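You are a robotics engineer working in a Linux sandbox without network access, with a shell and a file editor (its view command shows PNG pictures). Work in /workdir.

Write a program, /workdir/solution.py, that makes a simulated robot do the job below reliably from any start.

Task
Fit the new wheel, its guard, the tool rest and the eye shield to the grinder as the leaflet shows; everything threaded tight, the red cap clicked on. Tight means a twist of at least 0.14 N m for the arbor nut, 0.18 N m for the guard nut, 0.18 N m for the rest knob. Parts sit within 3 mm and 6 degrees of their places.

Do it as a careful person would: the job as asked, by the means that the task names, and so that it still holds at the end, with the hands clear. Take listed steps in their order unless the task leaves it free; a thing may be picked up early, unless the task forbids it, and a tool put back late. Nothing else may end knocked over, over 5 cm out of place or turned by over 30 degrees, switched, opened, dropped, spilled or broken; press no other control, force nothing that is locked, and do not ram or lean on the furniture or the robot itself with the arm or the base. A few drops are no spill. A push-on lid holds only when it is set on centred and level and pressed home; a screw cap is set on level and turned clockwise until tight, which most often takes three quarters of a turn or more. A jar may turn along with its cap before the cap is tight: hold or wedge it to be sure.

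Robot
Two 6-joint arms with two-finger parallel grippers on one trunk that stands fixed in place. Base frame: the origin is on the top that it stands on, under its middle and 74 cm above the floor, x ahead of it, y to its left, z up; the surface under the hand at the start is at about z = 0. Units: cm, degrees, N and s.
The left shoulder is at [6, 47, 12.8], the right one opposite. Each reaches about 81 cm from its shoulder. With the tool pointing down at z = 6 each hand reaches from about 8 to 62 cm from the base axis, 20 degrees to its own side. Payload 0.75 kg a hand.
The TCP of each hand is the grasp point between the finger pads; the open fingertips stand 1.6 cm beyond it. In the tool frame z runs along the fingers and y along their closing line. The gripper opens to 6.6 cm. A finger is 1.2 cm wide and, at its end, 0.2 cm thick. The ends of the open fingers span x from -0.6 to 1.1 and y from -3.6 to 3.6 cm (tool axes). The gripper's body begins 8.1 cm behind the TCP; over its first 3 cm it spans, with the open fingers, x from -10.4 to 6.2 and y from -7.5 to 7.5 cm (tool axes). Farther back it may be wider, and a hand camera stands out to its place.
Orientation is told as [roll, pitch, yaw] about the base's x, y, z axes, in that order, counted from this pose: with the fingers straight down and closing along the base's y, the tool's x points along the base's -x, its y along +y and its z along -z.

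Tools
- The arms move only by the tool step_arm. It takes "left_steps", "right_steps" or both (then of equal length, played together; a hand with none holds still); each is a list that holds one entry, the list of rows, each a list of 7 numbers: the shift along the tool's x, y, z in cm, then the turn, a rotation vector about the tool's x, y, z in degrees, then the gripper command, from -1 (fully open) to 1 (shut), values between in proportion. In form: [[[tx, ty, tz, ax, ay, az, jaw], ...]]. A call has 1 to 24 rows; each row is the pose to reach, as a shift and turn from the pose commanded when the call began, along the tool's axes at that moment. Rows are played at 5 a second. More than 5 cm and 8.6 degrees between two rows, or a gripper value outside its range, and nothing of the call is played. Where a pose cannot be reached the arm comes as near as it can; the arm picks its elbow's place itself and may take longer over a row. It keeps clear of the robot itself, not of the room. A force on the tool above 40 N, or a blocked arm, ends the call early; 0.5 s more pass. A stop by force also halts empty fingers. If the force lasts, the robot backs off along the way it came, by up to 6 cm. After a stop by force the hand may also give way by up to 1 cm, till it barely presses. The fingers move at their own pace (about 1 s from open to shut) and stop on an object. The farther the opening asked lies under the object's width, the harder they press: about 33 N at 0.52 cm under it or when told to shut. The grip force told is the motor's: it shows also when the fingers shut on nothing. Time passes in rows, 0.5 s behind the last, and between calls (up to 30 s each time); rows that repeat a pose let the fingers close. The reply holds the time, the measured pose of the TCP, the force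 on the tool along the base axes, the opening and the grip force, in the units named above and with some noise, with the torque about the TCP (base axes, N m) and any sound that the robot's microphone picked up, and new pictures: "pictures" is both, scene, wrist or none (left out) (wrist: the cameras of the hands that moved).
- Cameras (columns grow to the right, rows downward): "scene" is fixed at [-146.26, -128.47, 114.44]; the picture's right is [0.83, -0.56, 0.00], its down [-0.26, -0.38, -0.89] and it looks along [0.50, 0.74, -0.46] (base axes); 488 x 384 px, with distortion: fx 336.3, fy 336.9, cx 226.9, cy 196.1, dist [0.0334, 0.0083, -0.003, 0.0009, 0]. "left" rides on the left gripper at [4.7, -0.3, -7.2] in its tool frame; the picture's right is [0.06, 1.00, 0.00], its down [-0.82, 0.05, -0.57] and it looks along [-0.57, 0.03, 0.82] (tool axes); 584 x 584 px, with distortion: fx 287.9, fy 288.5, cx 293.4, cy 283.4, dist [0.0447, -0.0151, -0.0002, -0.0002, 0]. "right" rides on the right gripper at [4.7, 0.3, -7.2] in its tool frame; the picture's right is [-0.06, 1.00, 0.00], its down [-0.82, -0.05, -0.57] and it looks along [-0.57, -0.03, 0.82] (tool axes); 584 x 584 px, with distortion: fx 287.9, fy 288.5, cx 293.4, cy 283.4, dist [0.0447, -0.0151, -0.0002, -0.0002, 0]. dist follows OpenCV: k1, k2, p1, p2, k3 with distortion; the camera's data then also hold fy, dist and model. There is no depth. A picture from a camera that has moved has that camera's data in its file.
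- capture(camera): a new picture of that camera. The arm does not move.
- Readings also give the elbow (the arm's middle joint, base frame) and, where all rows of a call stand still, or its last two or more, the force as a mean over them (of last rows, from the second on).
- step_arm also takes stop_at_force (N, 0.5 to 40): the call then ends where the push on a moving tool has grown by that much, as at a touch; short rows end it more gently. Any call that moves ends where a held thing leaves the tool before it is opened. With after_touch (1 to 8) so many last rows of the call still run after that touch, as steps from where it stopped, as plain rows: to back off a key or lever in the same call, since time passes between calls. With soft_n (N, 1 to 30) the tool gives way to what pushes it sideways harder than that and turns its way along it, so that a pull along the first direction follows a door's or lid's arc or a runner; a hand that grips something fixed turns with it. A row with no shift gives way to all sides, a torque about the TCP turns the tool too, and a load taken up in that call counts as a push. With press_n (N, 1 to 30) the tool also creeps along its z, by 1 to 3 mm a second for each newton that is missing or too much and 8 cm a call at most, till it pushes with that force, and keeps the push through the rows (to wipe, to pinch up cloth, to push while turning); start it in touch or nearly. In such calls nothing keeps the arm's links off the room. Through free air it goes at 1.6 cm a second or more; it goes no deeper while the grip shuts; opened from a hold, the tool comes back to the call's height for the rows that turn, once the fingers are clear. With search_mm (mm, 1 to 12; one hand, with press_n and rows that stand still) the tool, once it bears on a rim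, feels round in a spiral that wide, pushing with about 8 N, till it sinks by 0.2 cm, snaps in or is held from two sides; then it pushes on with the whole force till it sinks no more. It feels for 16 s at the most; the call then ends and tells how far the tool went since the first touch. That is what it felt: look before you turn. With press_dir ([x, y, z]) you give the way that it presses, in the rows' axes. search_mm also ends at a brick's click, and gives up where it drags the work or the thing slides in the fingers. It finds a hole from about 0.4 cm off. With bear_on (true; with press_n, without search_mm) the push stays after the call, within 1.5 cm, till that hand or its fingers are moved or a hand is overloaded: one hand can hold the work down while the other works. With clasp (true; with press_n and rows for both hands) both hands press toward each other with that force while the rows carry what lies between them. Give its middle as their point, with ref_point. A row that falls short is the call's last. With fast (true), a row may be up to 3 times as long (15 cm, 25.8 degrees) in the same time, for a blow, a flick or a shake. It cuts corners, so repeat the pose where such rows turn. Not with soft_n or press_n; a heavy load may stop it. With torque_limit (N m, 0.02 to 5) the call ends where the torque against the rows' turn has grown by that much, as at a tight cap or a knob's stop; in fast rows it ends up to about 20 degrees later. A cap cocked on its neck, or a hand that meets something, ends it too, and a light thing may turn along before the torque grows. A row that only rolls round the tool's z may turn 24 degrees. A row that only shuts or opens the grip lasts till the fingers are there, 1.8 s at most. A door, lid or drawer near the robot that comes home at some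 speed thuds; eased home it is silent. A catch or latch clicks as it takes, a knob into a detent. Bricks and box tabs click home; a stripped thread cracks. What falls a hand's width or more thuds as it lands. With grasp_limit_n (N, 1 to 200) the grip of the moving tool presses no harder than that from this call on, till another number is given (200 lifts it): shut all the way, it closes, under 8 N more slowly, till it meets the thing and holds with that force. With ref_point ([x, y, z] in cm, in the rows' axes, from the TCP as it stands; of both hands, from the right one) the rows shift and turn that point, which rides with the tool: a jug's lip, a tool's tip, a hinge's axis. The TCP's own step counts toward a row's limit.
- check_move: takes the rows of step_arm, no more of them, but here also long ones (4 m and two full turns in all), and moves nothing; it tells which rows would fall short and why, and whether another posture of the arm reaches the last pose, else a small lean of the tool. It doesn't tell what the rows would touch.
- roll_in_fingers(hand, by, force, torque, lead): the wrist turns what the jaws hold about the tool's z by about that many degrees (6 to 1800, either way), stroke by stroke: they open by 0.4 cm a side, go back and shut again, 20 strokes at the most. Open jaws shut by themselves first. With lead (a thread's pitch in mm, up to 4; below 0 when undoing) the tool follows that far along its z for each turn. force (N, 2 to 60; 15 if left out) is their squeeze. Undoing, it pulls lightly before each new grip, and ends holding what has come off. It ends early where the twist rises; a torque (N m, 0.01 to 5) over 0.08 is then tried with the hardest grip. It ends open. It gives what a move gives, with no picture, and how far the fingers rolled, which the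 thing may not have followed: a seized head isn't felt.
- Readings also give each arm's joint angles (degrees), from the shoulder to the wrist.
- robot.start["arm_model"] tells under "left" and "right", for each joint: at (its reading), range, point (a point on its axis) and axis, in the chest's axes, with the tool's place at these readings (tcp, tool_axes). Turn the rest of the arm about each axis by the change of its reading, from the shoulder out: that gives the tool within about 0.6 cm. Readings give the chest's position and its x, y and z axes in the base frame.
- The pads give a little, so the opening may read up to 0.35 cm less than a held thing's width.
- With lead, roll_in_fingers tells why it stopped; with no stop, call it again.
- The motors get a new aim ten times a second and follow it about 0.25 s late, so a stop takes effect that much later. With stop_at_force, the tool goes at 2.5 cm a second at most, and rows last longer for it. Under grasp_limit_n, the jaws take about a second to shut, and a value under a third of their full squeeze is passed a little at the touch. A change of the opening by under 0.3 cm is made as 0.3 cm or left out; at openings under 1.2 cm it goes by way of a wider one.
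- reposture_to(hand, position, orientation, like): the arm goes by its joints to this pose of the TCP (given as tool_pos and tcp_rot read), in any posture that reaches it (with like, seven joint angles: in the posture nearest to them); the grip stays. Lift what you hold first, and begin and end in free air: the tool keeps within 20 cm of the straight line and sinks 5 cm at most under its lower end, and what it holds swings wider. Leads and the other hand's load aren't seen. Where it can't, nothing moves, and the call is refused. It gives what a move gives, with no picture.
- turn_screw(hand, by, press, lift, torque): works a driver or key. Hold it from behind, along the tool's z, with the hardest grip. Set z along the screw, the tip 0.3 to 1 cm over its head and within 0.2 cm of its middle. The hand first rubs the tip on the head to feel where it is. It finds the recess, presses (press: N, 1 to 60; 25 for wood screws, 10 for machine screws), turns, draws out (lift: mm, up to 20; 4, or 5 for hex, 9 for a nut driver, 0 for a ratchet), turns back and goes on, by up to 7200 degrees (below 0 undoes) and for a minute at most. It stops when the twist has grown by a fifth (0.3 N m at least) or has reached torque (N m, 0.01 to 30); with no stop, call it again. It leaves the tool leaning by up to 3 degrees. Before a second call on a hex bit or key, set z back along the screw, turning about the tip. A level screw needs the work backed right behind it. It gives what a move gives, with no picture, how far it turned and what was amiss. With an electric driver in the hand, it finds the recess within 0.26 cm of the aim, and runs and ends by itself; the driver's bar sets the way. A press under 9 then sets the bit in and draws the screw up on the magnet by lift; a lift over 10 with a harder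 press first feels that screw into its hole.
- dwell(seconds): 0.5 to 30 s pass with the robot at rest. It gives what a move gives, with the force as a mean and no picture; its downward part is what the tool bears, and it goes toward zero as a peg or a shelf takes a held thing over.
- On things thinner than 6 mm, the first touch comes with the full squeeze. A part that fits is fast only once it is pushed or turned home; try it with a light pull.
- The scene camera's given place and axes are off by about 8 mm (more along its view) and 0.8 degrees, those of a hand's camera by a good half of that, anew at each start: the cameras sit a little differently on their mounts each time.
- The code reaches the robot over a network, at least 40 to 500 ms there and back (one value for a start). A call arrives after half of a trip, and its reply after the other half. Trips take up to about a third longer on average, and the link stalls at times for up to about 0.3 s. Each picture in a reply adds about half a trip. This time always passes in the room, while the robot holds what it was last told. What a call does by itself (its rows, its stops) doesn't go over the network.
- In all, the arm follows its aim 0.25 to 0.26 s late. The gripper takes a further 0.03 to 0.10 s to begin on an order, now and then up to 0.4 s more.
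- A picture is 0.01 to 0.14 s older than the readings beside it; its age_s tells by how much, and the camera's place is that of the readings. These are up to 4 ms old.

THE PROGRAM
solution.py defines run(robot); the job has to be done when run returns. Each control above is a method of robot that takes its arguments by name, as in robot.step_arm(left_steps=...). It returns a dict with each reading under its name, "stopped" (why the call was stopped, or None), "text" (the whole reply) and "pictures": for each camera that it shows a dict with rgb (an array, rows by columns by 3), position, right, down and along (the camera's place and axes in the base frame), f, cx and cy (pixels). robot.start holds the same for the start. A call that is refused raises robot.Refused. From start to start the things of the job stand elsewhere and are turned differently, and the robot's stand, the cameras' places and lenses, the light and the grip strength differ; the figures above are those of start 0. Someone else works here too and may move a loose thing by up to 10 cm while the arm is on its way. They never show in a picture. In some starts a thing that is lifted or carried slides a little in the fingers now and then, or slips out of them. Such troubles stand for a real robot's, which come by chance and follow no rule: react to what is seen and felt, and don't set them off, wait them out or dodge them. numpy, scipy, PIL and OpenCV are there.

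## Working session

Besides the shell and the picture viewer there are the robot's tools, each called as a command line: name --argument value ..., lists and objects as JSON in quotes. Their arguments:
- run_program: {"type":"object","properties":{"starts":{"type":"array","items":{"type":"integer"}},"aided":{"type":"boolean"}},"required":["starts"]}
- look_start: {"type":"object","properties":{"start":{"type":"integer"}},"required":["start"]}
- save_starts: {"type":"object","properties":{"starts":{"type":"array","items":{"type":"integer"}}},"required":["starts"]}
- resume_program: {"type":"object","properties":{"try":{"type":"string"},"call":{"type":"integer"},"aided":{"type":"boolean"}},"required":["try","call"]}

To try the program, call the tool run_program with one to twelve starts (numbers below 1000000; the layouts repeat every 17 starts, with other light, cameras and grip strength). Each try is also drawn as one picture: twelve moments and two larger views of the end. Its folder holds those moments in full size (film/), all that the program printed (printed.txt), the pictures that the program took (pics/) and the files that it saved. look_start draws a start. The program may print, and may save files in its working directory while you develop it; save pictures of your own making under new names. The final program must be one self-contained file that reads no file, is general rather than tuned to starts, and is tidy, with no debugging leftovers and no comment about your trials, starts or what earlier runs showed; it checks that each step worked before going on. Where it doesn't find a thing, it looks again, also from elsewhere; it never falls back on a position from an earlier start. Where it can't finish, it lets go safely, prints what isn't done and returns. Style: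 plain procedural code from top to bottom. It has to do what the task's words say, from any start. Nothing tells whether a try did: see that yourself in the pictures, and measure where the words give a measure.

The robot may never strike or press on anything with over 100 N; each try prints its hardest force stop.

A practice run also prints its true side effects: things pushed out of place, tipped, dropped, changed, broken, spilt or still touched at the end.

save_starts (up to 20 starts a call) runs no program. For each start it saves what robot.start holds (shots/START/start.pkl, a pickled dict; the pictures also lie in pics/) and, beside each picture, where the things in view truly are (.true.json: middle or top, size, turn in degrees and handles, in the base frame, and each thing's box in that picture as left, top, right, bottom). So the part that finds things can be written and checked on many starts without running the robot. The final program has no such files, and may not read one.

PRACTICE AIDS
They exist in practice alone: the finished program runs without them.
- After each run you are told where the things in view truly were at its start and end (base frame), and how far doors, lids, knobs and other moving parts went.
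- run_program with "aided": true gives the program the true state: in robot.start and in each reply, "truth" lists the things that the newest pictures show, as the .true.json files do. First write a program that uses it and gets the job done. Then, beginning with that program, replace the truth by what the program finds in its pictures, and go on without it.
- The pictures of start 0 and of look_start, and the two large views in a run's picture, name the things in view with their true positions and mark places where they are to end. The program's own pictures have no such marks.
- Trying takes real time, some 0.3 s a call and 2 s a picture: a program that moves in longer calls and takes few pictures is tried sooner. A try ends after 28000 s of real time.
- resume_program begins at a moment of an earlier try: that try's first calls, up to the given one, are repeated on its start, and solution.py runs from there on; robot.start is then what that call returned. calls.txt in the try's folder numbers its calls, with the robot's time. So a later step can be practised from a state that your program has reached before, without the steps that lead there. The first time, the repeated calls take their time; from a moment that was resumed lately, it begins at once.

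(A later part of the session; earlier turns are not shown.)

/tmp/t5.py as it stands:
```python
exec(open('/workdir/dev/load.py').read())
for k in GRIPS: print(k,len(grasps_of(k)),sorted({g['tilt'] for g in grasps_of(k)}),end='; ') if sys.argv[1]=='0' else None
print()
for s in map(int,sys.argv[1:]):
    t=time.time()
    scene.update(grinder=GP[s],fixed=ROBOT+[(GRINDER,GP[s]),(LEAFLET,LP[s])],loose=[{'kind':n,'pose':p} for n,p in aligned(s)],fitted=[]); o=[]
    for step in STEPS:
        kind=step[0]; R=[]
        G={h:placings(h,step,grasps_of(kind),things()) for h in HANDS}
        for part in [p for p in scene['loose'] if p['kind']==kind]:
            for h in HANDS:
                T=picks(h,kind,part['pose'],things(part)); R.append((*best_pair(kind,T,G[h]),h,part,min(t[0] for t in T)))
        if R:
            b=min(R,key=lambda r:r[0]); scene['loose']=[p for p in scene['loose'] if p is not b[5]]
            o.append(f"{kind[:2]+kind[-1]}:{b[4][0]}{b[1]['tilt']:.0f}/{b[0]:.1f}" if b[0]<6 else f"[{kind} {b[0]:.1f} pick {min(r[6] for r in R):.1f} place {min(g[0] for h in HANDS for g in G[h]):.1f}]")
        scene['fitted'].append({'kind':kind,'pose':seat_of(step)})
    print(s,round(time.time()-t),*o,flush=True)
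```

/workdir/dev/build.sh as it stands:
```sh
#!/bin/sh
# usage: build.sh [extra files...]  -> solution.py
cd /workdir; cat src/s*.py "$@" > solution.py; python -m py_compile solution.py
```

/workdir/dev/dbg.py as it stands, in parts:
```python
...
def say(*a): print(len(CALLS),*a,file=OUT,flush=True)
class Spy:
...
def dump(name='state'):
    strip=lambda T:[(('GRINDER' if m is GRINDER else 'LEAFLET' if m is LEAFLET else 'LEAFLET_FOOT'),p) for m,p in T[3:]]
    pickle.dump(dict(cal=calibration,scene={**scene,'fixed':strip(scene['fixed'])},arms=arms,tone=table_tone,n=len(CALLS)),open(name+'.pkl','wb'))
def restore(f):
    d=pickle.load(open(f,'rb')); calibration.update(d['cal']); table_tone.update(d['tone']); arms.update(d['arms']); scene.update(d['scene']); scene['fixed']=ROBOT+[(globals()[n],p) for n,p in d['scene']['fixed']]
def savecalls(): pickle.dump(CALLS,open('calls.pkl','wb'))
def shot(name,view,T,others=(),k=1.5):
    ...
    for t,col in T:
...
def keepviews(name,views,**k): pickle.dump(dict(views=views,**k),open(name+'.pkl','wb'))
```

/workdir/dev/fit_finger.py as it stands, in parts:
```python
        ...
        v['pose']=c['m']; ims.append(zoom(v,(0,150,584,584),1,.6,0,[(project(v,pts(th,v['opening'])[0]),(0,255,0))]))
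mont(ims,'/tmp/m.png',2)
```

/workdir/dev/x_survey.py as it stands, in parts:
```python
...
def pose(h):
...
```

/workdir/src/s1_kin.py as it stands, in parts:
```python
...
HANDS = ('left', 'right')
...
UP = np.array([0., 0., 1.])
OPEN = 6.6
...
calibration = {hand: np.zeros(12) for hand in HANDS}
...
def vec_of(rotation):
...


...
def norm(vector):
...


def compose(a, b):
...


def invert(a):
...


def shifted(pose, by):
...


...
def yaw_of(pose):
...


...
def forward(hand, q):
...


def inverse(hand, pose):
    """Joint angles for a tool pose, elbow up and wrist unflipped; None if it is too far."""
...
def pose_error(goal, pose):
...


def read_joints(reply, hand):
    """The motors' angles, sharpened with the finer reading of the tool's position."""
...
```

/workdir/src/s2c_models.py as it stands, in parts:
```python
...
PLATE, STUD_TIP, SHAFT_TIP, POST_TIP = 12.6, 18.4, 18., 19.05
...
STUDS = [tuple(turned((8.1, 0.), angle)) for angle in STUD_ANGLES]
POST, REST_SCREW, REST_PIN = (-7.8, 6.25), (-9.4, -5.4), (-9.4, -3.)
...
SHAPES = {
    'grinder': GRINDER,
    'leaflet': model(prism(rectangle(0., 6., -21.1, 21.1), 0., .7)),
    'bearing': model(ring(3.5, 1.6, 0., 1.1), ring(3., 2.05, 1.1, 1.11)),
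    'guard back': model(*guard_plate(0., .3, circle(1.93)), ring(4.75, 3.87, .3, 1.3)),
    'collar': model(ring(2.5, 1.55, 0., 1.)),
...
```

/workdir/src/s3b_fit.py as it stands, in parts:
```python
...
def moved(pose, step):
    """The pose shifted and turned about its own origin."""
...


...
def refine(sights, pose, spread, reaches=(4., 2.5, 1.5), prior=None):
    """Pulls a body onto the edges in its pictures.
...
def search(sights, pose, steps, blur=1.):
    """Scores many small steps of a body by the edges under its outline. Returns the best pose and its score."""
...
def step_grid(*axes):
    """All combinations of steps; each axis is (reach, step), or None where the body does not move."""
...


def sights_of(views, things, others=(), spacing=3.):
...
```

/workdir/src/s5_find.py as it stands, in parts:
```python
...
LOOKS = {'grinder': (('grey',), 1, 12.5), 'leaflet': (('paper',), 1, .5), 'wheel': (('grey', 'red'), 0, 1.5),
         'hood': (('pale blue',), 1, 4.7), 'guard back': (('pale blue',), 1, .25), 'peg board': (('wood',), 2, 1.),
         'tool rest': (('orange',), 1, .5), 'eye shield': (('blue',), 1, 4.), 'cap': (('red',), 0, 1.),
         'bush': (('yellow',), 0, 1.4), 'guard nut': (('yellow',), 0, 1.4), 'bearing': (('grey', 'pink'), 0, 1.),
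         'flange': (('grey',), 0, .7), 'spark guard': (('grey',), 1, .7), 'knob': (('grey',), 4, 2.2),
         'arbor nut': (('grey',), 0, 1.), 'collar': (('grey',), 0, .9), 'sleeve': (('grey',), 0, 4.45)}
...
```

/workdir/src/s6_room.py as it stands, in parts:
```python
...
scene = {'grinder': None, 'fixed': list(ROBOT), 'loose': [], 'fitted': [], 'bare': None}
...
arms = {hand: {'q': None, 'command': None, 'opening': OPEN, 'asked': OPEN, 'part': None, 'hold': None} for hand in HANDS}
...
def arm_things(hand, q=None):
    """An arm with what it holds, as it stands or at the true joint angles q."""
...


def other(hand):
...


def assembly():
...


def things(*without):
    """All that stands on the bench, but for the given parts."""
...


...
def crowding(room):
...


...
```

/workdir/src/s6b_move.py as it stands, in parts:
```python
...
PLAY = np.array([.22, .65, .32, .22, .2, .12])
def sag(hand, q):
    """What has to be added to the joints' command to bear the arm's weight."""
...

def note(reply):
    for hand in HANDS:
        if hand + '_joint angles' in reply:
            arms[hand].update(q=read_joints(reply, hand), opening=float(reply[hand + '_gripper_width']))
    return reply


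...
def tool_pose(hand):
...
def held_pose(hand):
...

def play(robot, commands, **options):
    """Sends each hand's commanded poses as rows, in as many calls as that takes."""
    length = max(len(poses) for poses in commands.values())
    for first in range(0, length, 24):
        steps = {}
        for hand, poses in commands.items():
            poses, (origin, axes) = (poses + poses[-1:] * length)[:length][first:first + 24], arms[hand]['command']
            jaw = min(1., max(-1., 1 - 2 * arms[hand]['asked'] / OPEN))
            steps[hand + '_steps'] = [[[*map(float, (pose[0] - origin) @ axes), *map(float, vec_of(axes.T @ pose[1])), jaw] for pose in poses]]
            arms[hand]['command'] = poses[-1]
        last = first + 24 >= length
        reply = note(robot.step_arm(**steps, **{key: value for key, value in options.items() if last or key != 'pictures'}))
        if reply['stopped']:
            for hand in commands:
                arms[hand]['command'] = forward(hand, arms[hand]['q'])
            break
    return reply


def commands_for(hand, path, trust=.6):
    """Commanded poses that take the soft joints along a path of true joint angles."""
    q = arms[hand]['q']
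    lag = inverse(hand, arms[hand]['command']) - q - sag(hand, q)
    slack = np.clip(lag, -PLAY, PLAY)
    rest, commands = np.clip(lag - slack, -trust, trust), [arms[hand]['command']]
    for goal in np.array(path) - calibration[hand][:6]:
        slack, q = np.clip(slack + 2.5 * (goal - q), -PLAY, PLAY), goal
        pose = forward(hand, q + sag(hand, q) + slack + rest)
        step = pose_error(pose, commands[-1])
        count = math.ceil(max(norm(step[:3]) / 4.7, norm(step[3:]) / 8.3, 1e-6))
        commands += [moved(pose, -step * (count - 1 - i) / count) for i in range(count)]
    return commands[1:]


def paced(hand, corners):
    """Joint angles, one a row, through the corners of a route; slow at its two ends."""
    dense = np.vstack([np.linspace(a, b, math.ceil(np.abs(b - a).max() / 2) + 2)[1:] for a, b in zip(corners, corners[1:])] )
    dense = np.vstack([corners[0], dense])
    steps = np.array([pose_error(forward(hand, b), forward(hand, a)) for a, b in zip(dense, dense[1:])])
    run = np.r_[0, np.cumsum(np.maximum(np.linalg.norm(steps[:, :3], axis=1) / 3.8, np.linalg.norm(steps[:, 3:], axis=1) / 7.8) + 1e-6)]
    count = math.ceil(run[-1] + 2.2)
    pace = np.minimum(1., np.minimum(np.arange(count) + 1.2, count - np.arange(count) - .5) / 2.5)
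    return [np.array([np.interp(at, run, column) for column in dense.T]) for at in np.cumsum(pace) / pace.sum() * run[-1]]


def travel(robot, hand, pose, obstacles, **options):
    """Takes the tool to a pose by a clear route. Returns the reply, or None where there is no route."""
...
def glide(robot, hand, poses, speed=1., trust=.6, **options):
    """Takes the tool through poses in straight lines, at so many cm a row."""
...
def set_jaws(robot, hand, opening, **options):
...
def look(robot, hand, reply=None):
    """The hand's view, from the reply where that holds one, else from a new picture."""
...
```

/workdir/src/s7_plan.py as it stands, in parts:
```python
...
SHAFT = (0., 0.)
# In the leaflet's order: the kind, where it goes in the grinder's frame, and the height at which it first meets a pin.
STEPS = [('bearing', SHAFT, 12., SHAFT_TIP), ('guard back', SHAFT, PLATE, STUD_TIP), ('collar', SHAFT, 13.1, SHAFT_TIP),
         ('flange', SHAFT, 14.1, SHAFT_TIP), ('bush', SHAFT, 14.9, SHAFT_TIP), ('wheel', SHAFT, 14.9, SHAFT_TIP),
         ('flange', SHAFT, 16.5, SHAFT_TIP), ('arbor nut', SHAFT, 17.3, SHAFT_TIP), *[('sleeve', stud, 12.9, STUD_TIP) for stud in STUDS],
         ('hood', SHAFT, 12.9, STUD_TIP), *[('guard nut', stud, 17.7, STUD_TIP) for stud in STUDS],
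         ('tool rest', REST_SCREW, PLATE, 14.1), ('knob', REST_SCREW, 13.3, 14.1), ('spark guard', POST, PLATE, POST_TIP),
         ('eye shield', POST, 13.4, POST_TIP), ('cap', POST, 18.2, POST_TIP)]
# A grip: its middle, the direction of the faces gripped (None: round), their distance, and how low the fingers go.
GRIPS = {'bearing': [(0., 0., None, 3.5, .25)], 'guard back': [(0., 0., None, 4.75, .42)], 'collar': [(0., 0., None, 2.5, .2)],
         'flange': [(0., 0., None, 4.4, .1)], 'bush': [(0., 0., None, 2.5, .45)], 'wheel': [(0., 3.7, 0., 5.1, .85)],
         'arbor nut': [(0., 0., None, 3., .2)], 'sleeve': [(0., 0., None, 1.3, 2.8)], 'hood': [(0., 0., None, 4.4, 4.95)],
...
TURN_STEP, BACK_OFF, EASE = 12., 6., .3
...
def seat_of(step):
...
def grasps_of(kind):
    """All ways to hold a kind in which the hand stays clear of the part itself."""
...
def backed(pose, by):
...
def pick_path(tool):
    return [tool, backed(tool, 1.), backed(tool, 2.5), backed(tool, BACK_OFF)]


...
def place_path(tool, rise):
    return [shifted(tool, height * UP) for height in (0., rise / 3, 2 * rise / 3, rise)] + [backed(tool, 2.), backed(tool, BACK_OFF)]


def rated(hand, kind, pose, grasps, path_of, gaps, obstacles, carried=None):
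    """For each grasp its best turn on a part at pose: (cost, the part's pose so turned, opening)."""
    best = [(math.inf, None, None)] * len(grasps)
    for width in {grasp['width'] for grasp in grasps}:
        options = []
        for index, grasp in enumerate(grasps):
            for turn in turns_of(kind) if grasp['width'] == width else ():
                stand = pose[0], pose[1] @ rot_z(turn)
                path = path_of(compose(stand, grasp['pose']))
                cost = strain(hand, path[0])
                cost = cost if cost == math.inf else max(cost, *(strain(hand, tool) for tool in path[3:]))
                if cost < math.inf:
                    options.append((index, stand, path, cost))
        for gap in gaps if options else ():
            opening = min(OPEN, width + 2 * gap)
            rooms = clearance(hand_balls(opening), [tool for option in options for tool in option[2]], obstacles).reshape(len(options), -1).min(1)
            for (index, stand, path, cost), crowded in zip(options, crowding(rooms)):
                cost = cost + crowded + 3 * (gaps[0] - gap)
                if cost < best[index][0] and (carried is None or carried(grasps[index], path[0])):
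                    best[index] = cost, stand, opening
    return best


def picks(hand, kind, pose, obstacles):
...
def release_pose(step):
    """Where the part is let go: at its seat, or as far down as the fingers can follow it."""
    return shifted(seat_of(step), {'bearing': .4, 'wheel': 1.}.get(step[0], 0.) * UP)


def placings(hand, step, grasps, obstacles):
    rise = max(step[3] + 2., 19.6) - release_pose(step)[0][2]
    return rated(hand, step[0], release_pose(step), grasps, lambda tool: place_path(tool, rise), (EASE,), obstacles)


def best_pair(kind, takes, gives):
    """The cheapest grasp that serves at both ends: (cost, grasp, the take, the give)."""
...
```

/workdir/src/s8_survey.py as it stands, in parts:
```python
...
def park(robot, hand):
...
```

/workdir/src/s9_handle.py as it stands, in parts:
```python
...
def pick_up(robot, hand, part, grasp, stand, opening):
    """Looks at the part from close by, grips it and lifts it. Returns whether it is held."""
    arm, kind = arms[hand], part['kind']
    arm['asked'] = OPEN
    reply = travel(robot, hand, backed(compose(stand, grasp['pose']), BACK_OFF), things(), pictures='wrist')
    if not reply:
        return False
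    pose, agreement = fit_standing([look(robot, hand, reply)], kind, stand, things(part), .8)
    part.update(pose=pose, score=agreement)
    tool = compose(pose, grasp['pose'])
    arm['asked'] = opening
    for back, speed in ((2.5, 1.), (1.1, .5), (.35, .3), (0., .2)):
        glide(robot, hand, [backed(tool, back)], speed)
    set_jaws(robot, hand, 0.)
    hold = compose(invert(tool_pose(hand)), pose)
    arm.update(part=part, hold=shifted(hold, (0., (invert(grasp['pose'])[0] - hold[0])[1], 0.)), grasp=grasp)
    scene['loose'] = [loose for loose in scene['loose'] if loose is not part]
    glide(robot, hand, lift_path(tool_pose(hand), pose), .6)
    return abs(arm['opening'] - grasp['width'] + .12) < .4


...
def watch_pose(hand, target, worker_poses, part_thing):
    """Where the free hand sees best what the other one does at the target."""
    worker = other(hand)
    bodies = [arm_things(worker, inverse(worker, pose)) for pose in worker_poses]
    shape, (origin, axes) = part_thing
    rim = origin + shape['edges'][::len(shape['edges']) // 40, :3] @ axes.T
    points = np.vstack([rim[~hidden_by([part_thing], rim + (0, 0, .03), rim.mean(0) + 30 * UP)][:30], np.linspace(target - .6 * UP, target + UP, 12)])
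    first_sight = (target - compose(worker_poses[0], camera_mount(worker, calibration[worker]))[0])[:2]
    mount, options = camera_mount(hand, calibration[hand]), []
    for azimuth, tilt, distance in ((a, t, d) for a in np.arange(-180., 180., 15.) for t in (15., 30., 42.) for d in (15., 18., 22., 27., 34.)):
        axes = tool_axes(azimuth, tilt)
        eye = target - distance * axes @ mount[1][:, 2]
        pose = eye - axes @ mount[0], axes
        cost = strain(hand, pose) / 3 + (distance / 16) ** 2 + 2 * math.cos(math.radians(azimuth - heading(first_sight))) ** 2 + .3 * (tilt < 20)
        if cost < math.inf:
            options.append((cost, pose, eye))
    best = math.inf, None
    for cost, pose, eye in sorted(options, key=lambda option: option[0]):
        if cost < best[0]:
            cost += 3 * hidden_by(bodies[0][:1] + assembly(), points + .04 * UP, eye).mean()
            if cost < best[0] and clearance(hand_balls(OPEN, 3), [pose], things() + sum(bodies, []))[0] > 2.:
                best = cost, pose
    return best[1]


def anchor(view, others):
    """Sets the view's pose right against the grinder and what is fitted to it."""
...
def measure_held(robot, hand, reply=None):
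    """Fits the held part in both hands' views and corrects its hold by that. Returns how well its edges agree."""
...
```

```bash
cd /workdir && python - <<'E'
s=open('src/s7_plan.py').read()
s=s.replace("'wheel': [(0., 3.7, 0., 5.1, .85)]","'wheel': [(0., 3.7, 0., 5.1, .95)]")
s=s.replace("return [tool, backed(tool, 1.), backed(tool, 2.5), backed(tool, BACK_OFF)]","return [tool, tool, backed(tool, 1.), backed(tool, 2.5), backed(tool, BACK_OFF)]")
s=s.replace("for height in (0., rise / 3, 2 * rise / 3, rise)] +","for height in (0., .7, .7 + rise / 3, 2 * rise / 3, rise)] +")
s=s.replace("""obstacles).reshape(len(options), -1).min(1)
            for (index, stand, path, cost), crowded in zip(options, crowding(rooms)):""","""obstacles).reshape(len(options), -1)
            for (index, stand, path, cost), crowded in zip(options, crowding(np.where(rooms[:, 0] > -.12, rooms[:, 1:].min(1), 0.))):""")
s=s.replace("{'bearing': .4, 'wheel': 1.}","{'bearing': .4, 'collar': .5, 'wheel': 1.}")
open('src/s7_plan.py','w').write(s)
E
python /tmp/t5.py 0 & python /tmp/t5.py 1 2; wait
```

```text
1 17 beg:r30/1.0 guk:r20/0.6 cor:r0/0.3 fle:r10/0.0 buh:r0/0.0 [wheel inf pick 0.0 place 2.4] fle:r30/1.8 art:r0/0.0 sle:r10/0.3 sle:r10/0.3 sle:r0/0.3 hod:r0/0.0 gut:r10/0.0 gut:r10/0.0 gut:r0/0.0 tot:r0/0.1 knb:r10/0.0 spd:r10/0.7 eyd:r10/0.2 cap:r20/0.3
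bearing 9 [-30.0, -20.0, -10.0, 0.0, 10.0, 20.0, 30.0, 40.0, 50.0]; guard back 270 [-30.0, -20.0, -10.0, 0.0, 10.0, 20.0, 30.0, 40.0, 50.0]; collar 9 [-30.0, -20.0, -10.0, 0.0, 10.0, 20.0, 30.0, 40.0, 50.0]; flange 9 [-30.0, -20.0, -10.0, 0.0, 10.0, 20.0, 30.0, 40.0, 50.0]; bush 9 [-30.0, -20.0, -10.0, 0.0, 10.0, 20.0, 30.0, 40.0, 50.0]; wheel 16 [-30.0, -20.0, -10.0, 0.0, 10.0, 20.0, 30.0, 40.0]; arbor nut 9 [-30.0, -20.0, -10.0, 0.0, 10.0, 20.0, 30.0, 40.0, 50.0]; sleeve 9 [-30.0, -20.0, -10.0, 0.0, 10.0, 20.0, 30.0, 40.0, 50.0]; hood 270 [-30.0, -20.0, -10.0, 0.0, 10.0, 20.0, 30.0, 40.0, 50.0]; guard nut 9 [-30.0, -20.0, -10.0, 0.0, 10.0, 20.0, 30.0, 40.0, 50.0]; tool rest 18 [-30.0, -20.0, -10.0, 0.0, 10.0, 20.0, 30.0, 40.0, 50.0]; knob 18 [-30.0, -20.0, -10.0, 0.0, 10.0, 20.0, 30.0, 40.0, 50.0]; spark guard 18 [-30.0, -20.0, -10.0, 0.0, 10.0, 20.0, 30.0, 40.0, 50.0]; eye shield 41 [-30.0, -20.0, -10.0, 0.0, 10.0, 20.0, 30.0, 40.0, 50.0]; cap 9 [-30.0, -20.0, -10.0, 0.0, 10.0, 20.0, 30.0, 40.0, 50.0]; 
0 17 beg:l-30/1.5 guk:l-30/1.4 cor:l30/1.3 fle:r30/0.8 buh:r20/0.4 whl:l30/3.4 fle:l30/0.9 [arbor nut 6.5 pick 3.9 place 0.0] sle:r40/2.7 sle:r30/2.5 sle:r10/0.3 hod:r30/0.9 gut:r30/1.3 gut:l20/0.2 gut:r10/0.0 tot:r20/0.3 knb:r0/0.0 [spark guard inf pick 0.0 place 1.6] eyd:l20/0.5 cap:r30/0.8
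2 16 beg:l10/0.3 guk:l20/0.2 cor:l20/0.4 fle:l20/0.2 buh:l-30/2.5 whl:l20/2.8 fle:l20/0.3 art:l20/0.3 sle:r40/2.9 sle:r40/2.9 sle:r10/0.4 hod:r30/1.1 gut:l20/0.8 gut:l20/0.5 gut:r30/1.1 tot:r30/1.4 knb:r10/0.0 [spark guard inf pick inf place 0.7] eyd:l0/0.2 cap:l20/0.4
```

```bash
cd /workdir && cat >> dev/dbg.py <<'E'
NAME={'guard back':'guard back','shaft collar':'collar','wheel flange':'flange','wheel bush':'bush','new grinding wheel':'wheel','guard sleeve':'sleeve','guard hood':'hood','tool rest':'tool rest','spark guard':'spark guard','eye shield':'eye shield','arbor nut':'arbor nut','guard nut':'guard nut','peg board':'peg board','post cap':'cap','rest knob':'knob','motor bearing':'bearing','wheel block':'block'}
def pp(pose,rel=None):
    if rel is not None: return f"{pose[0]-rel[0]} rot {vec_of(pose[1]@rel[1].T).round(1)}"
    return f"{pose[0]} lean {pose[1][:2,2]*57.3} yaw {yaw_of(pose):.1f}"
def truth(kind,near=None):
    T=[t for t in CALLS[-1][4].get('truth',[]) if NAME.get(t['name'])==kind]
    if near is not None: T=sorted(T,key=lambda t:norm(np.array(t['centre'])-near))[:1]
    return [{k:v for k,v in t.items() if k in('centre','foot_top_z','yaw','tilt')} for t in T]
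def forces(h):
    r=[c[4] for c in CALLS if 'time' in c[4] and h+'_wrist_force' in c[4]][-1]; return f"F {np.array(r[h+'_wrist_force'])} T {np.array(r[h+'_ft_torque'])} w {r[h+'_gripper_width']} g {r[h+'_finger_force']}"
def lag(h): return inverse(h,arms[h]['command'])-arms[h]['q']-sag(h,arms[h]['q'])
E
cat > dev/e4.py <<'E'
def run(robot):
    robot=Spy(robot); restore('/workdir/runs/010_start1/state.pkl'); note(robot.start)
    step=STEPS[0]; kind=step[0]; part=[p for p in scene['loose'] if p['kind']==kind][0]
    R=[(*best_pair(kind,picks(h,kind,part['pose'],things(part)),placings(h,step,grasps_of(kind),things())),h) for h in HANDS]
    cost,grasp,take,give,hand=min(R,key=lambda r:r[0]); say(cost,hand,grasp['tilt'],pp(part['pose']))
    say(pick_up(robot,hand,part,grasp,take[1],take[2]),pp(part['pose']),part['score'],forces(hand)); say(pp(arms[hand]['hold'],invert(grasp['pose'])))
    seat=seat_of(step)[0],give[1][1]
    hover=np.r_[seat[0][:2],19.8],seat[1]
    tool=lambda p: compose(p,invert(arms[hand]['hold']))
    say(travel(robot,hand,tool(shifted(hover,1.5*UP)),things()) is not None)
    w=watch_pose(other(hand),np.r_[seat[0][:2],18.],[tool(hover),tool(seat)],(SHAPES[kind],hover)); say('watch',pp(w))
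    say(travel(robot,other(hand),w,things()) is not None)
    for z in (19.2,18.6):
        glide(robot,hand,[tool((np.r_[seat[0][:2],z],seat[1]))],.4); before=held_pose(hand)
        a,V=measure_held(robot,hand); say(z,'agree',a,pp(before,seat),'->',pp(held_pose(hand),seat),truth(kind),forces(hand))
        for i,v in enumerate(V): shot(f'v{z}_{i}',v,[(assembly(),(0,255,0)),([(SHAPES[kind],held_pose(hand))],(0,0,255))])
        keepviews(f'v{z}',V,pose=held_pose(hand))
    dump('s1'); say('dumped')
    for z in (18.2,17.7,16.5,15.,14.2,13.9,13.5,13.,12.6,12.3):
        glide(robot,hand,[tool((np.r_[seat[0][:2],z],seat[1]))],.25)
        say(z,pp(held_pose(hand),seat),forces(hand),lag(hand))
        if held_pose(hand)[0][2]>z+.8: break
    a,V=measure_held(robot,hand); say(z,'agree',a,pp(held_pose(hand),seat),truth(kind))
    for i,v in enumerate(V): shot(f'w_{i}',v,[(assembly(),(0,255,0)),([(SHAPES[kind],held_pose(hand))],(0,0,255))])
    dump('s2'); say('dumped')
    set_jaws(robot,hand,grasp['width']+.6); arms[hand]['part']=None
    glide(robot,hand,[backed(tool_pose(hand),5.)],.8)
    V=[look(robot,h) for h in HANDS]; say(truth(kind))
    for i,v in enumerate(V): say(anchor(v,[])); shot(f'x_{i}',v,[(assembly(),(0,255,0)),([(SHAPES[kind],seat)],(0,0,255))])
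    savecalls()
E
dev/build.sh dev/dbg.py dev/e4.py; cat runs/010_start1/calls.txt | tail -2
```

```text
15 84.6 s step_arm
16 89.2 s step_arm
```

resume_program --try "010_start1" --call 16 --aided true

```text
start 1: the program crashed; ended at 110 s after 8 calls; force stops 0; side effects: arbor bearing is still touched; picture: runs/011_start1/film.png
truly, at the start (base frame, cm): guard back middle [54.8, -9.0, 0.7], turned 126.0 degrees; wheel flange middle [34.3, 15.6, 0.4], turned -145.0 degrees; wheel bush middle [23.3, -20.7, 0.8], turned 78.0 degrees; new grinding wheel middle [49.3, 13.2, 3.8], turned -113.0 degrees; guard sleeve middle [43.5, -71.1, 2.3], turned -9.0 degrees; guard sleeve middle [20.7, -56.3, 2.3], turned -179.0 degrees; guard sleeve middle [28.2, -45.9, 2.3], turned 173.0 degrees; guard hood middle [45.7, -43.5, 3.1], turned -90.0 degrees; spark guard middle [29.9, -62.3, 2.1], turned 146.0 degrees; eye shield middle [17.7, -12.7, 2.4], turned -26.0 degrees; arbor nut middle [25.2, -32.6, 0.6], turned -69.0 degrees; guard nut middle [32.9, -43.2, 0.8], turned -89.0 degrees; guard nut middle [12.4, -64.0, 0.8], turned 16.0 degrees; rest knob middle [20.9, -38.5, 1.3], turned 129.0 degrees; swivel head middle [40.0, 49.5, 3.3], turned -90.0 degrees; peg board middle [36.8, -59.5, 1.4], turned -90.0 degrees
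truly, at the end (base frame, cm): motor bearing middle [40.4, -22.1, 21.4], turned -104.0 degrees; guard back middle [54.8, -9.0, 0.7], turned 126.0 degrees; wheel flange middle [34.3, 15.6, 0.4], turned -145.0 degrees; new grinding wheel middle [49.3, 13.2, 3.8], turned -113.0 degrees; guard sleeve middle [43.5, -71.1, 2.3], turned -9.0 degrees; guard sleeve middle [20.7, -56.3, 2.3], turned -179.0 degrees; guard sleeve middle [28.2, -45.9, 2.3], turned 173.0 degrees; guard hood middle [45.7, -43.5, 3.1], turned -90.0 degrees; spark guard middle [29.9, -62.3, 2.1], turned 146.0 degrees; eye shield middle [17.7, -12.7, 2.4], turned -26.0 degrees; arbor nut middle [25.2, -32.6, 0.6], turned -69.0 degrees; guard nut middle [32.9, -43.2, 0.8], turned -89.0 degrees; guard nut middle [12.4, -64.0, 0.8], turned 16.0 degrees; rest knob middle [20.9, -38.5, 1.3], turned 129.0 degrees; swivel head middle [40.0, 49.5, 3.3], turned -90.0 degrees; fork side middle [28.3, 59.7, 0.4], turned -90.0 degrees
Traceback (most recent call last):
  File "solution.py", line 1488, in run
    w=watch_pose(other(hand),np.r_[seat[0][:2],18.],[tool(hover),tool(seat)],(SHAPES[kind],hover)); say('watch',pp(w))
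                                                                                                                ~~^^^
  File "solution.py", line 1470, in pp
    return f"{pose[0]} lean {pose[1][:2,2]*57.3} yaw {yaw_of(pose):.1f}"
              ~~~~^^^
TypeError: 'NoneType' object is not subscriptable
```

```bash
cd /workdir && sed -i 's/things() + sum(bodies, \[\]))\[0\] > 2\./things() + sum(bodies, []))[0] > 1.7/' src/s9_handle.py && cat runs/011_start1/out.txt && cat runs/011_start1/calls.txt | tail -10; dev/build.sh dev/dbg.py dev/e4.py
```

```text
0 0.9768606504241797 right 30.0 [21.18 16.92 -0.  ] lean [-0.  0.] yaw 0.0
7 True [21.09 16.79 -0.  ] lean [0. 0.] yaw 72.0 0.6697106679221457 F [ 3.2 11.4 -2.1] T [ 0.16 -0.01  0.02] w 3.29 g 22.2
7 [0.24 0.   0.11] rot [0.1 0.3 0.3]
8 True
15 84.6 s step_arm
16 89.2 s step_arm
17 95.2 s step_arm
18 97.1 s step_arm
19 98.7 s step_arm
20 100.1 s step_arm
21 101.7 s step_arm
22 103.0 s step_arm
23 106.2 s step_arm
24 110.3 s step_arm
```

resume_program --try "010_start1" --call 16 --aided true

```text
start 1: the program ran to its end; ended at 141 s after 31 calls; force stops 0; side effects: none; picture: runs/012_start1/film.png
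truly, at the start (base frame, cm): guard back middle [54.8, -9.0, 0.7], turned 126.0 degrees; wheel flange middle [34.3, 15.6, 0.4], turned -145.0 degrees; wheel bush middle [23.3, -20.7, 0.8], turned 78.0 degrees; new grinding wheel middle [49.3, 13.2, 3.8], turned -113.0 degrees; guard sleeve middle [43.5, -71.1, 2.3], turned -9.0 degrees; guard sleeve middle [20.7, -56.3, 2.3], turned -179.0 degrees; guard sleeve middle [28.2, -45.9, 2.3], turned 173.0 degrees; guard hood middle [45.7, -43.5, 3.1], turned -90.0 degrees; spark guard middle [29.9, -62.3, 2.1], turned 146.0 degrees; eye shield middle [17.7, -12.7, 2.4], turned -26.0 degrees; arbor nut middle [25.2, -32.6, 0.6], turned -69.0 degrees; guard nut middle [32.9, -43.2, 0.8], turned -89.0 degrees; guard nut middle [12.4, -64.0, 0.8], turned 16.0 degrees; rest knob middle [20.9, -38.5, 1.3], turned 129.0 degrees; swivel head middle [40.0, 49.5, 3.3], turned -90.0 degrees; peg board middle [36.8, -59.5, 1.4], turned -90.0 degrees
truly, at the end (base frame, cm): motor bearing middle [40.3, -22.0, 12.4], turned -105.0 degrees; guard back middle [54.8, -9.0, 0.7], turned 126.0 degrees; shaft collar middle [37.8, -7.0, 0.5], turned -57.0 degrees; wheel bush middle [23.3, -20.7, 0.8], turned 78.0 degrees; new grinding wheel middle [49.3, 13.2, 3.8], turned -113.0 degrees; guard sleeve middle [43.5, -71.1, 2.3], turned -9.0 degrees; guard sleeve middle [20.7, -56.3, 2.3], turned -179.0 degrees; guard sleeve middle [28.2, -45.9, 2.3], turned 173.0 degrees; guard hood middle [45.7, -43.5, 3.1], turned -90.0 degrees; spark guard middle [29.9, -62.3, 2.1], turned 146.0 degrees; eye shield middle [17.7, -12.7, 2.4], turned -26.0 degrees; arbor nut middle [25.2, -32.6, 0.6], turned -69.0 degrees; guard nut middle [32.9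, -43.2, 0.8], turned -89.0 degrees; guard nut middle [12.4, -64.0, 0.8], turned 16.0 degrees; rest knob middle [20.9, -38.5, 1.3], turned 129.0 degrees; wheel end leaflet middle [64.9, -49.7, 13.3], turned -90.0 degrees
```

```bash
cd /workdir && cat runs/012_start1/out.txt; cat > dev/m.py <<'E'
import sys,cv2,numpy as np
# m.py cols size crop files...
c=int(sys.argv[1]); S=int(sys.argv[2]); F=sys.argv[3:]
ims=[cv2.resize(cv2.imread(f),(S,S),interpolation=cv2.INTER_AREA) for f in F]
for im,f in zip(ims,F): cv2.putText(im,f.split('/')[-1],(4,14),0,.45,(255,255,255),1)
while len(ims)%c: ims.append(ims[0]*0)
cv2.imwrite('/tmp/m.png',np.vstack([np.hstack(ims[i:i+c]) for i in range(0,len(ims),c)]))
E
cd runs/012_start1; python ../../dev/m.py 2 760 v18.6_0.jpg v18.6_1.jpg w_0.jpg w_1.jpg
```

```text
0 0.9768606504241797 right 30.0 [21.18 16.92 -0.  ] lean [-0.  0.] yaw 0.0
7 True [21.16 16.99 -0.  ] lean [0. 0.] yaw 72.0 0.7433267190593159 F [ 3.4 12.2 -2. ] T [ 0.16 -0.01  0.02] w 3.29 g 22.2
7 [0.26 0.   0.11] rot [-0.1  0.2 -0.1]
8 True
8 watch [36.27 -9.56 21.17] lean [  9.92 -37.03] yaw 105.0
9 True
12 19.2 agree 0.7463115603684288 [-0.02 -0.04  7.31] rot [ 0.1 -0.1 -0.4] -> [-0.09 -0.1   7.18] rot [-0.2  0.1 -0.4] [{'centre': [40.1, -22.1, 19.6], 'yaw': -106.0, 'tilt': 0, 'foot_top_z': [19.1, 20.2]}] F [4.4 5.  3.5] T [-0.09  0.16 -0.07] w 3.29 g 22.1
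15 18.6 agree 0.7553434343105973 [-0.03 -0.06  6.65] rot [ 0.1 -0.3 -0.1] -> [-0.01 -0.04  6.63] rot [ 0.  -0.2 -0.1] [{'centre': [40.2, -22.0, 19.1], 'yaw': -106.0, 'tilt': 0, 'foot_top_z': [18.5, 19.6]}] F [3.3 3.3 2.4] T [-0.09  0.11 -0.05] w 3.29 g 22.4
15 dumped
16 18.2 [ 0.05 -0.09  6.38] rot [ 0.4 -0.  -0.2] F [1.5 1.5 3. ] T [-0.13  0.14 -0.07] w 3.29 g 22.6 [-0.01  0.88  0.38 -0.16 -0.19  0.18]
17 17.7 [-0.01  0.06  5.78] rot [ 0.2  0.1 -0.1] F [0.8 0.9 3. ] T [-0.07  0.12 -0.07] w 3.29 g 21.6 [ 0.26  0.87  0.59 -0.52 -0.33  0.28]
18 16.5 [-0.07  0.02  4.54] rot [ 0.1 -0.1  0.1] F [1.1 1.1 3.3] T [-0.12  0.14 -0.08] w 3.29 g 21.8 [ 0.16  1.03  0.45 -0.47 -0.26  0.23]
19 15.0 [0.01 0.07 2.95] rot [-0.  -0.1  0.3] F [0.9 1.3 2.7] T [-0.11  0.16 -0.12] w 3.29 g 22.2 [-0.16  1.01  0.36 -0.41 -0.02  0.34]
20 14.2 [ 0.12 -0.08  2.2 ] rot [-0.1 -0.3 -0.3] F [0.8 1.2 3.3] T [-0.09  0.12 -0.04] w 3.29 g 21.9 [-0.18  0.96  0.33 -0.   -0.13 -0.09]
21 13.9 [0.01 0.01 1.9 ] rot [ 0.   0.2 -0.1] F [0.1 0.8 2.5] T [-0.13  0.03 -0.1 ] w 3.29 g 21.5 [-0.01  0.85  0.52  0.02 -0.4  -0.04]
22 13.5 [0.03 0.02 1.71] rot [-0.   0.1  0.1] F [0.8 0.6 5.1] T [-0.1   0.09 -0.09] w 3.29 g 22.1 [ 0.19  0.9   0.91 -0.5  -0.78  0.64]
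23 13.0 [ 0.07 -0.01  0.91] rot [ 0.2 -0.4 -0.2] F [3.9 0.3 3.6] T [-0.13  0.07 -0.07] w 3.29 g 22.0 [ 0.21  0.94  0.53 -0.02 -0.2  -0.08]
24 12.6 [ 0.08 -0.03  0.81] rot [ 0.  -0.3  0.2] F [ 2.8 -0.7  3.3] T [-0.16 -0.05 -0.05] w 3.29 g 21.8 [ 0.23  1.16  0.57  0.42 -0.17  0.01]
25 12.3 [0.06 0.   0.35] rot [ 0.  -0.3  0.3] F [4.5 1.7 4.1] T [-0.1   0.03 -0.11] w 3.29 g 22.0 [0.26 1.27 0.43 0.58 0.11 0.21]
27 12.3 agree 0.8106876605716685 [-0.07  0.01  0.44] rot [ 0.4 -1.2  0.3] [{'centre': [40.3, -22.0, 12.8], 'yaw': -106.0, 'tilt': 1, 'foot_top_z': [12.3, 13.4]}]
27 dumped
31 [{'centre': [40.3, -22.0, 12.4], 'yaw': -105.0, 'tilt': 0, 'foot_top_z': [11.8, 12.9]}]
31 0.7039458554968614
31 0.6850910107049397
```

View /tmp/m.png

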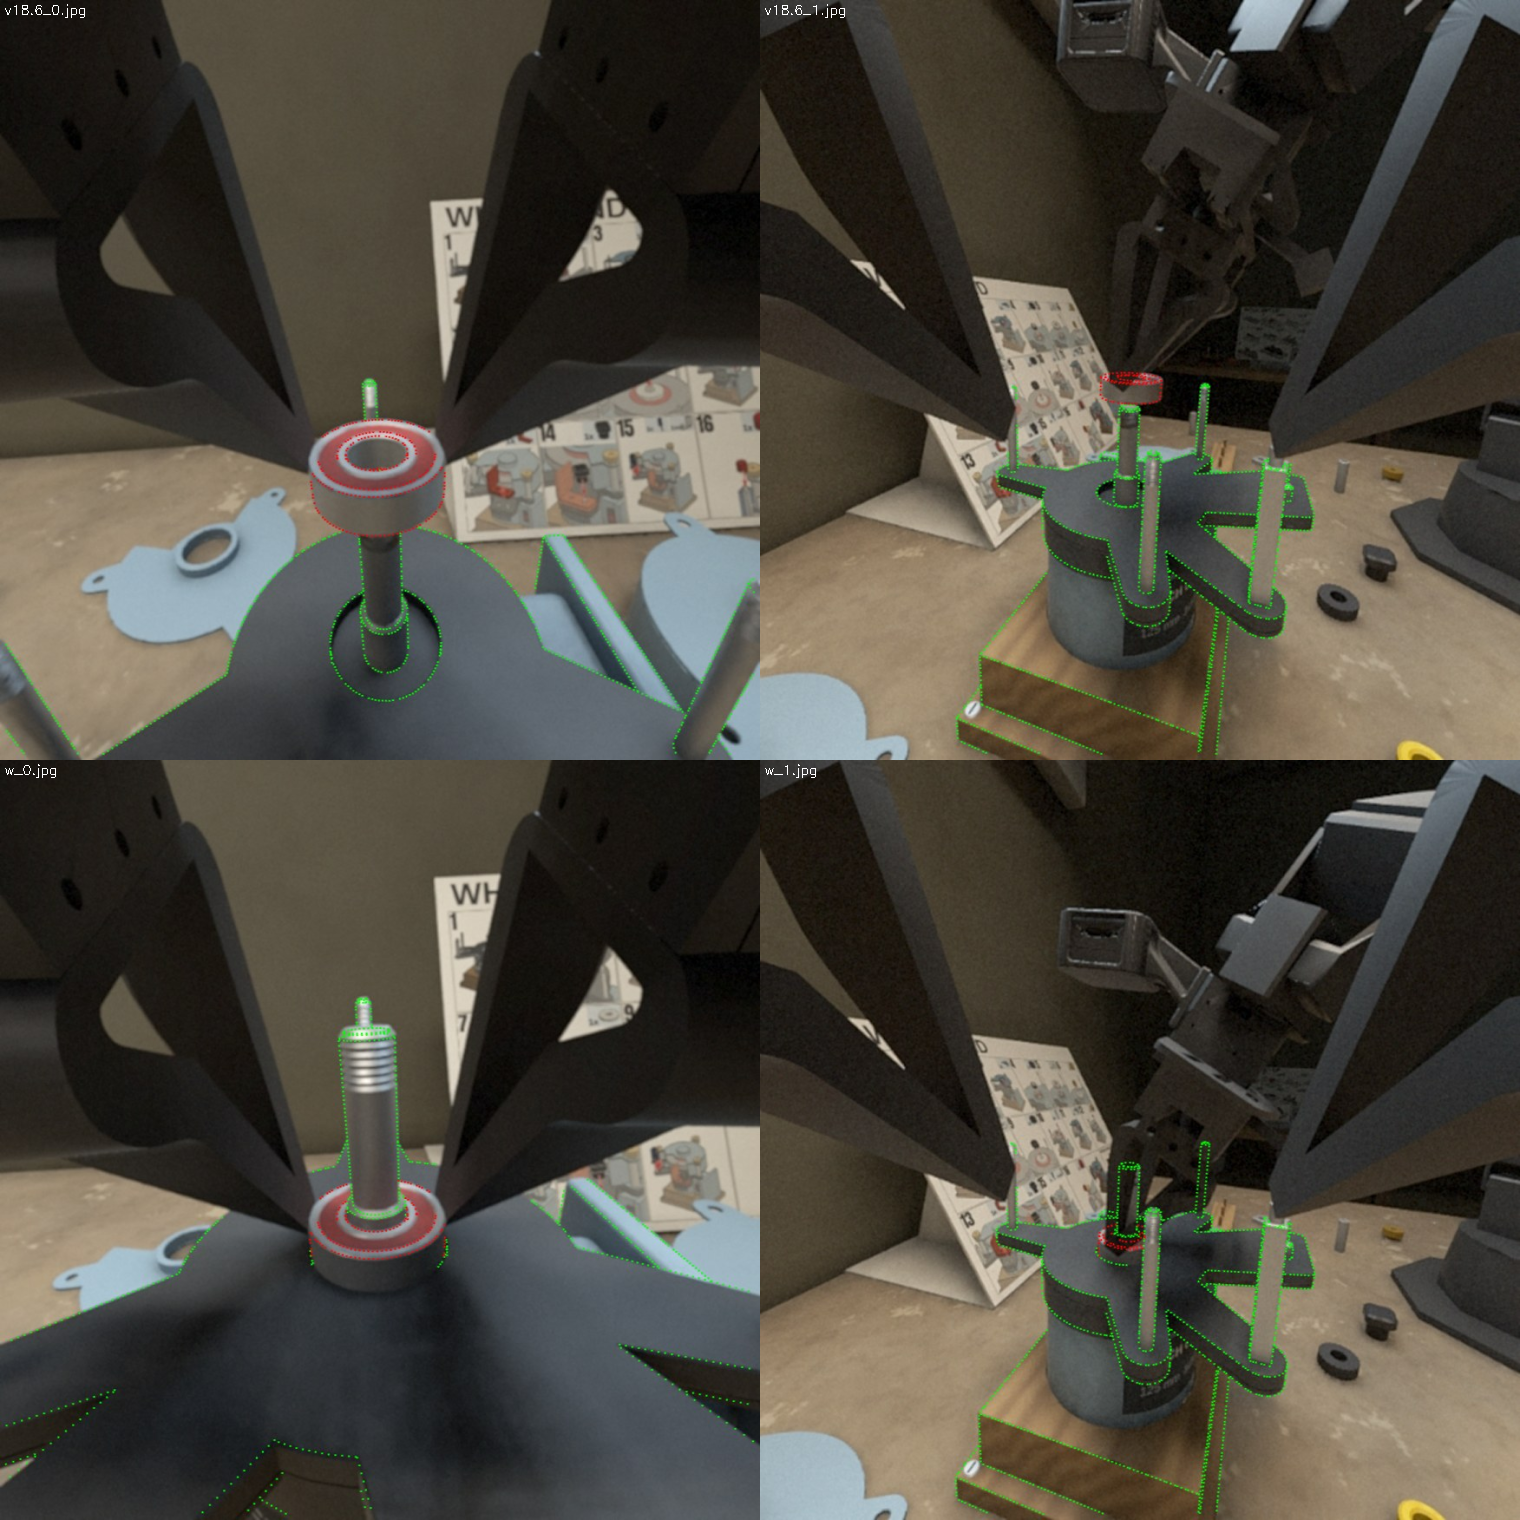

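```bash
cd /workdir
python - <<'E'
s=open('src/s6b_move.py').read()
s=s.replace("""            arms[hand].update(q=read_joints(reply, hand), opening=float(reply[hand + '_gripper_width']))""","""            arms[hand].update(q=read_joints(reply, hand), opening=float(reply[hand + '_gripper_width']),
                              force=np.array(reply[hand + '_wrist_force']), torque=np.array(reply[hand + '_ft_torque']))""")
s=s.replace("""    length = max(len(poses) for poses in commands.values())
""","""    length = max(len(poses) for poses in commands.values()) + still
""").replace("def play(robot, commands, **options):","def play(robot, commands, still=0, **options):")
a=s.index("def commands_for"); b=s.index("def paced")
s=s[:a]+'''def commands_for(hand, path, trust=.6):
    """Commanded poses that take the soft joints along a path of true joint angles.

    Up to trust, the joints' present lag is put down to weight and made up for. With None the last such
    estimate stays, so that the tool does not press ever harder on what it touches.
    """
    arm, q = arms[hand], arms[hand]['q']
    lag = inverse(hand, arm['command']) - q - sag(hand, q)
    if trust is not None:
        arm['droop'] = np.clip(lag - np.clip(lag, -PLAY, PLAY), -trust, trust)
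    slack, commands = np.clip(lag - arm['droop'], -PLAY, PLAY), [arm['command']]
    for goal in np.array(path) - calibration[hand][:6]:
        slack, q = np.clip(slack + 2.5 * (goal - q), -PLAY, PLAY), goal
        pose = forward(hand, q + sag(hand, q) + slack + arm['droop'])
        step = pose_error(pose, commands[-1])
        count = math.ceil(max(norm(step[:3]) / 4.7, norm(step[3:]) / 8.3, 1e-6))
        commands += [moved(pose, -step * (count - 1 - i) / count) for i in range(count)]
    return commands[1:]


'''+s[b:]
open('src/s6b_move.py','w').write(s)
s=open('src/s7_plan.py').read()
a=s.index("# In the leaflet's order"); b=s.index("# A grip:")
s=s[:a]+'''# In the leaflet's order: the kind, where it goes in the grinder's frame, its height there, and the heights at which it meets something on the way.
STEPS = [('bearing', SHAFT, 11.9, (SHAFT_TIP, 13.8, PLATE)), ('guard back', SHAFT, PLATE, (STUD_TIP, 13.)), ('collar', SHAFT, 13., (SHAFT_TIP, 13.8)),
         ('flange', SHAFT, 14., (SHAFT_TIP,)), ('bush', SHAFT, 14.8, (SHAFT_TIP,)), ('wheel', SHAFT, 14.8, (SHAFT_TIP, 16.4)),
         ('flange', SHAFT, 16.4, (SHAFT_TIP,)), ('arbor nut', SHAFT, 17.2, (SHAFT_TIP,)), *[('sleeve', stud, 12.9, (STUD_TIP,)) for stud in STUDS],
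         ('hood', SHAFT, 12.9, (STUD_TIP, 17.4, 13.9)), *[('guard nut', stud, 17.7, (STUD_TIP,)) for stud in STUDS],
         ('tool rest', REST_SCREW, PLATE, (14.1, 13.5)), ('knob', REST_SCREW, 13.3, (14.1,)), ('spark guard', POST, PLATE, (POST_TIP, 18.2)),
         ('eye shield', POST, 13.4, (POST_TIP, 18.2)), ('cap', POST, 18.2, (POST_TIP,))]
'''+s[b:]
s=s.replace("rise = max(step[3] + 2., 19.6)","rise = max(step[3][0] + 2., 19.6)")
open('src/s7_plan.py','w').write(s)
s=open('src/s9_handle.py').read()
s=s.replace("things(), pictures='wrist')\n    if not reply","things(), still=2, pictures='wrist')\n    if not reply")
s+='''

# ----------------------------------------------------------------------------- setting a part on its pin

def tool_for(hand, pose):
    return compose(pose, invert(arms[hand]['hold']))


def at_height(pose, height):
    return np.r_[pose[0][:2], height], pose[1]


def height_of(hand):
    return held_pose(hand)[0][2]


def bring(robot, hand, step, seat):
    """Carries the held part over its pin and sets the other hand to watch."""
    kind, entry = step[0], step[3][0]
    hover = at_height(seat, max(entry + 2., 19.6))
    if not travel(robot, hand, tool_for(hand, hover), things()):
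        return False
    poses = [tool_for(hand, at_height(seat, height)) for height in (entry + .5, hover[0][2], seat[0][2])]
    watch = watch_pose(other(hand), at_height(seat, entry)[0], poses + [backed(poses[-1], BACK_OFF)], (SHAPES[kind], at_height(seat, entry + .5)))
    return watch is not None and travel(robot, other(hand), watch, things()) is not None


def aim(robot, hand, seat, height):
    """Brings the part down to a height over its seat, correcting by what both cameras see."""
    for above in (.6, 0.):
        reply = glide(robot, hand, [tool_for(hand, at_height(seat, height + above))], .35, still=2, pictures='wrist')
        before = held_pose(hand)  # DBG
        agreement, views = measure_held(robot, hand, reply)
        say('aim', round(agreement, 2), pp(before, seat), '->', pp(held_pose(hand), seat), truth(arms[hand]['part']['kind'], seat[0]), forces(hand))  # DBG
        shots('aim', views, hand)  # DBG
    return agreement


def wiggle(robot, hand, seat, radius):
    """Rubs the part round on what it has met, pressing lightly."""
    height = height_of(hand) - .25
    turns = np.linspace(0., 5 * math.pi, 20)
    path = [tool_for(hand, shifted(at_height(seat, height), radius * min(1., .3 + a / 9) * np.array([math.cos(a), math.sin(a), 0.]))) for a in turns]
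    path = [inverse(hand, pose) for pose in path + [tool_for(hand, at_height(seat, height))]]
    play(robot, {hand: commands_for(hand, [q for q in path if q is not None], None)})


def lower(robot, hand, step, seat, goal):
    """Lowers the part in small steps till it is at the goal height or stuck. Returns whether it got there."""
    free, target, tries = arms[hand]['force'][2], height_of(hand), 0
    while target > goal - .55:
        coming = max([gate for gate in step[3] if gate < target + .5] + [goal])
        target = max(min(target - .27, coming + .35), target - 1.5)
        glide(robot, hand, [tool_for(hand, at_height(seat, target))], .25, .6 if height_of(hand) > step[3][0] + .15 else None)
        say('  low', round(target, 2), pp(held_pose(hand), seat), forces(hand))  # DBG
        if height_of(hand) < goal + .02:
            return True
        if arms[hand]['force'][2] > free + 4.5:
            if height_of(hand) < goal + .25 or tries == 3:
                break
            tries += 1
            wiggle(robot, hand, seat, .06 + .05 * tries)
            say('  wiggle', pp(held_pose(hand), seat), forces(hand))  # DBG
            target = height_of(hand)
    return height_of(hand) < goal + .25


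def let_go(robot, hand):
    arm = arms[hand]
    set_jaws(robot, hand, min(OPEN, arm['opening'] + .2 + 2 * EASE))
    arm['part'] = None
    lifted = shifted(tool_pose(hand), .7 * UP)
    return glide(robot, hand, [lifted, backed(lifted, BACK_OFF - 1.)], .7, None, still=2, pictures='wrist')


def inspect(robot, hand, kind, pose, reply=None):
    """Fits a part that should be near pose on the grinder in both hands' views. Returns its pose and how well its edges agree."""
    shape, bodies = SHAPES[kind], {side: arm_things(other(side))[:1] for side in HANDS}
    views = [look(robot, side, reply) for side in (hand, other(hand))]
    for view in views:
        anchor(view, [(shape, pose)] + bodies[view['hand']])

    def sights(pose):
        return [sights_of([view], [(shape, pose)], assembly() + bodies[view['hand']])[0] for view in views]

    pose, _ = search(sights(pose), shifted(pose, (0, 0, 0)), step_grid((.1, .1), (.1, .1), (1., .08)))
    prior = pose
    for reaches in ((4., 2.5), (2., 1.5)):
        pose, agreement, _ = refine(sights(pose), pose, [.1, .1, .3, 3., 3., 2. * (LOOKS[kind][1] > 0)], reaches, prior)
    shots('seen', views, None, (shape, pose))  # DBG
    return pose, agreement
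'''
open('src/s9_handle.py','w').write(s)
E
cat >> dev/dbg.py <<'E'
def shots(name,views,hand,thing=None):
    thing=thing or (SHAPES[arms[hand]['part']['kind']],held_pose(hand))
    for i,v in enumerate(views): shot(f'{name}{len(CALLS):03d}_{i}',v,[(assembly(),(0,255,0)),([thing],(0,0,255))])
    keepviews(f'{name}{len(CALLS):03d}',views,pose=thing[1],fitted=scene['fitted'],grinder=scene['grinder'],kind=[k for k in SHAPES if SHAPES[k] is thing[0]][0])
def simple_step(robot,i,finish=True):
    step=STEPS[i]; kind=step[0]; G={h:placings(h,step,grasps_of(kind),things()) for h in HANDS}
    R=[(*best_pair(kind,picks(h,kind,part['pose'],things(part)),G[h]),h,part) for h in HANDS for part in scene['loose'] if part['kind']==kind]
    cost,grasp,take,give,hand,part=min(R,key=lambda r:r[0]); say('=====',i,kind,round(cost,2),hand,grasp['tilt'],pp(part['pose']))
    if cost==math.inf: return None
    park(robot,other(hand))
    say('picked',pick_up(robot,hand,part,grasp,take[1],take[2]),pp(part['pose']),round(part['score'],2),forces(hand),pp(arms[hand]['hold'],invert(grasp['pose'])))
    seat=seat_of(step)[0],give[1][1]
    if not bring(robot,hand,step,seat): say('no bring'); return None
    aim(robot,hand,seat,step[3][0]+.45)
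    if not finish: return hand,step,seat,part
    ok=lower(robot,hand,step,seat,release_pose(step)[0][2]); say('lowered',ok)
    if not ok: dump(f'stuck{i}'); shots('stuck',measure_held(robot,hand)[1],hand); return None
    pose,a=inspect(robot,hand,kind,seat,let_go(robot,hand)); say('seen',round(a,2),pp(pose,seat),truth(kind,seat[0]))
    part['pose']=seat; scene['fitted'].append(part); dump(f'after{i}'); say('dumped',f'after{i}')
    return pose[0][2]<seat[0][2]+.3
E
cat > dev/e4.py <<'E'
def run(robot):
    robot=Spy(robot); restore('/workdir/runs/010_start1/state.pkl'); note(robot.start)
    try:
        for i in range(7):
            if not simple_step(robot,i): break
    finally: savecalls()
E
dev/build.sh dev/dbg.py dev/e4.py
```

```text
(no output)
```

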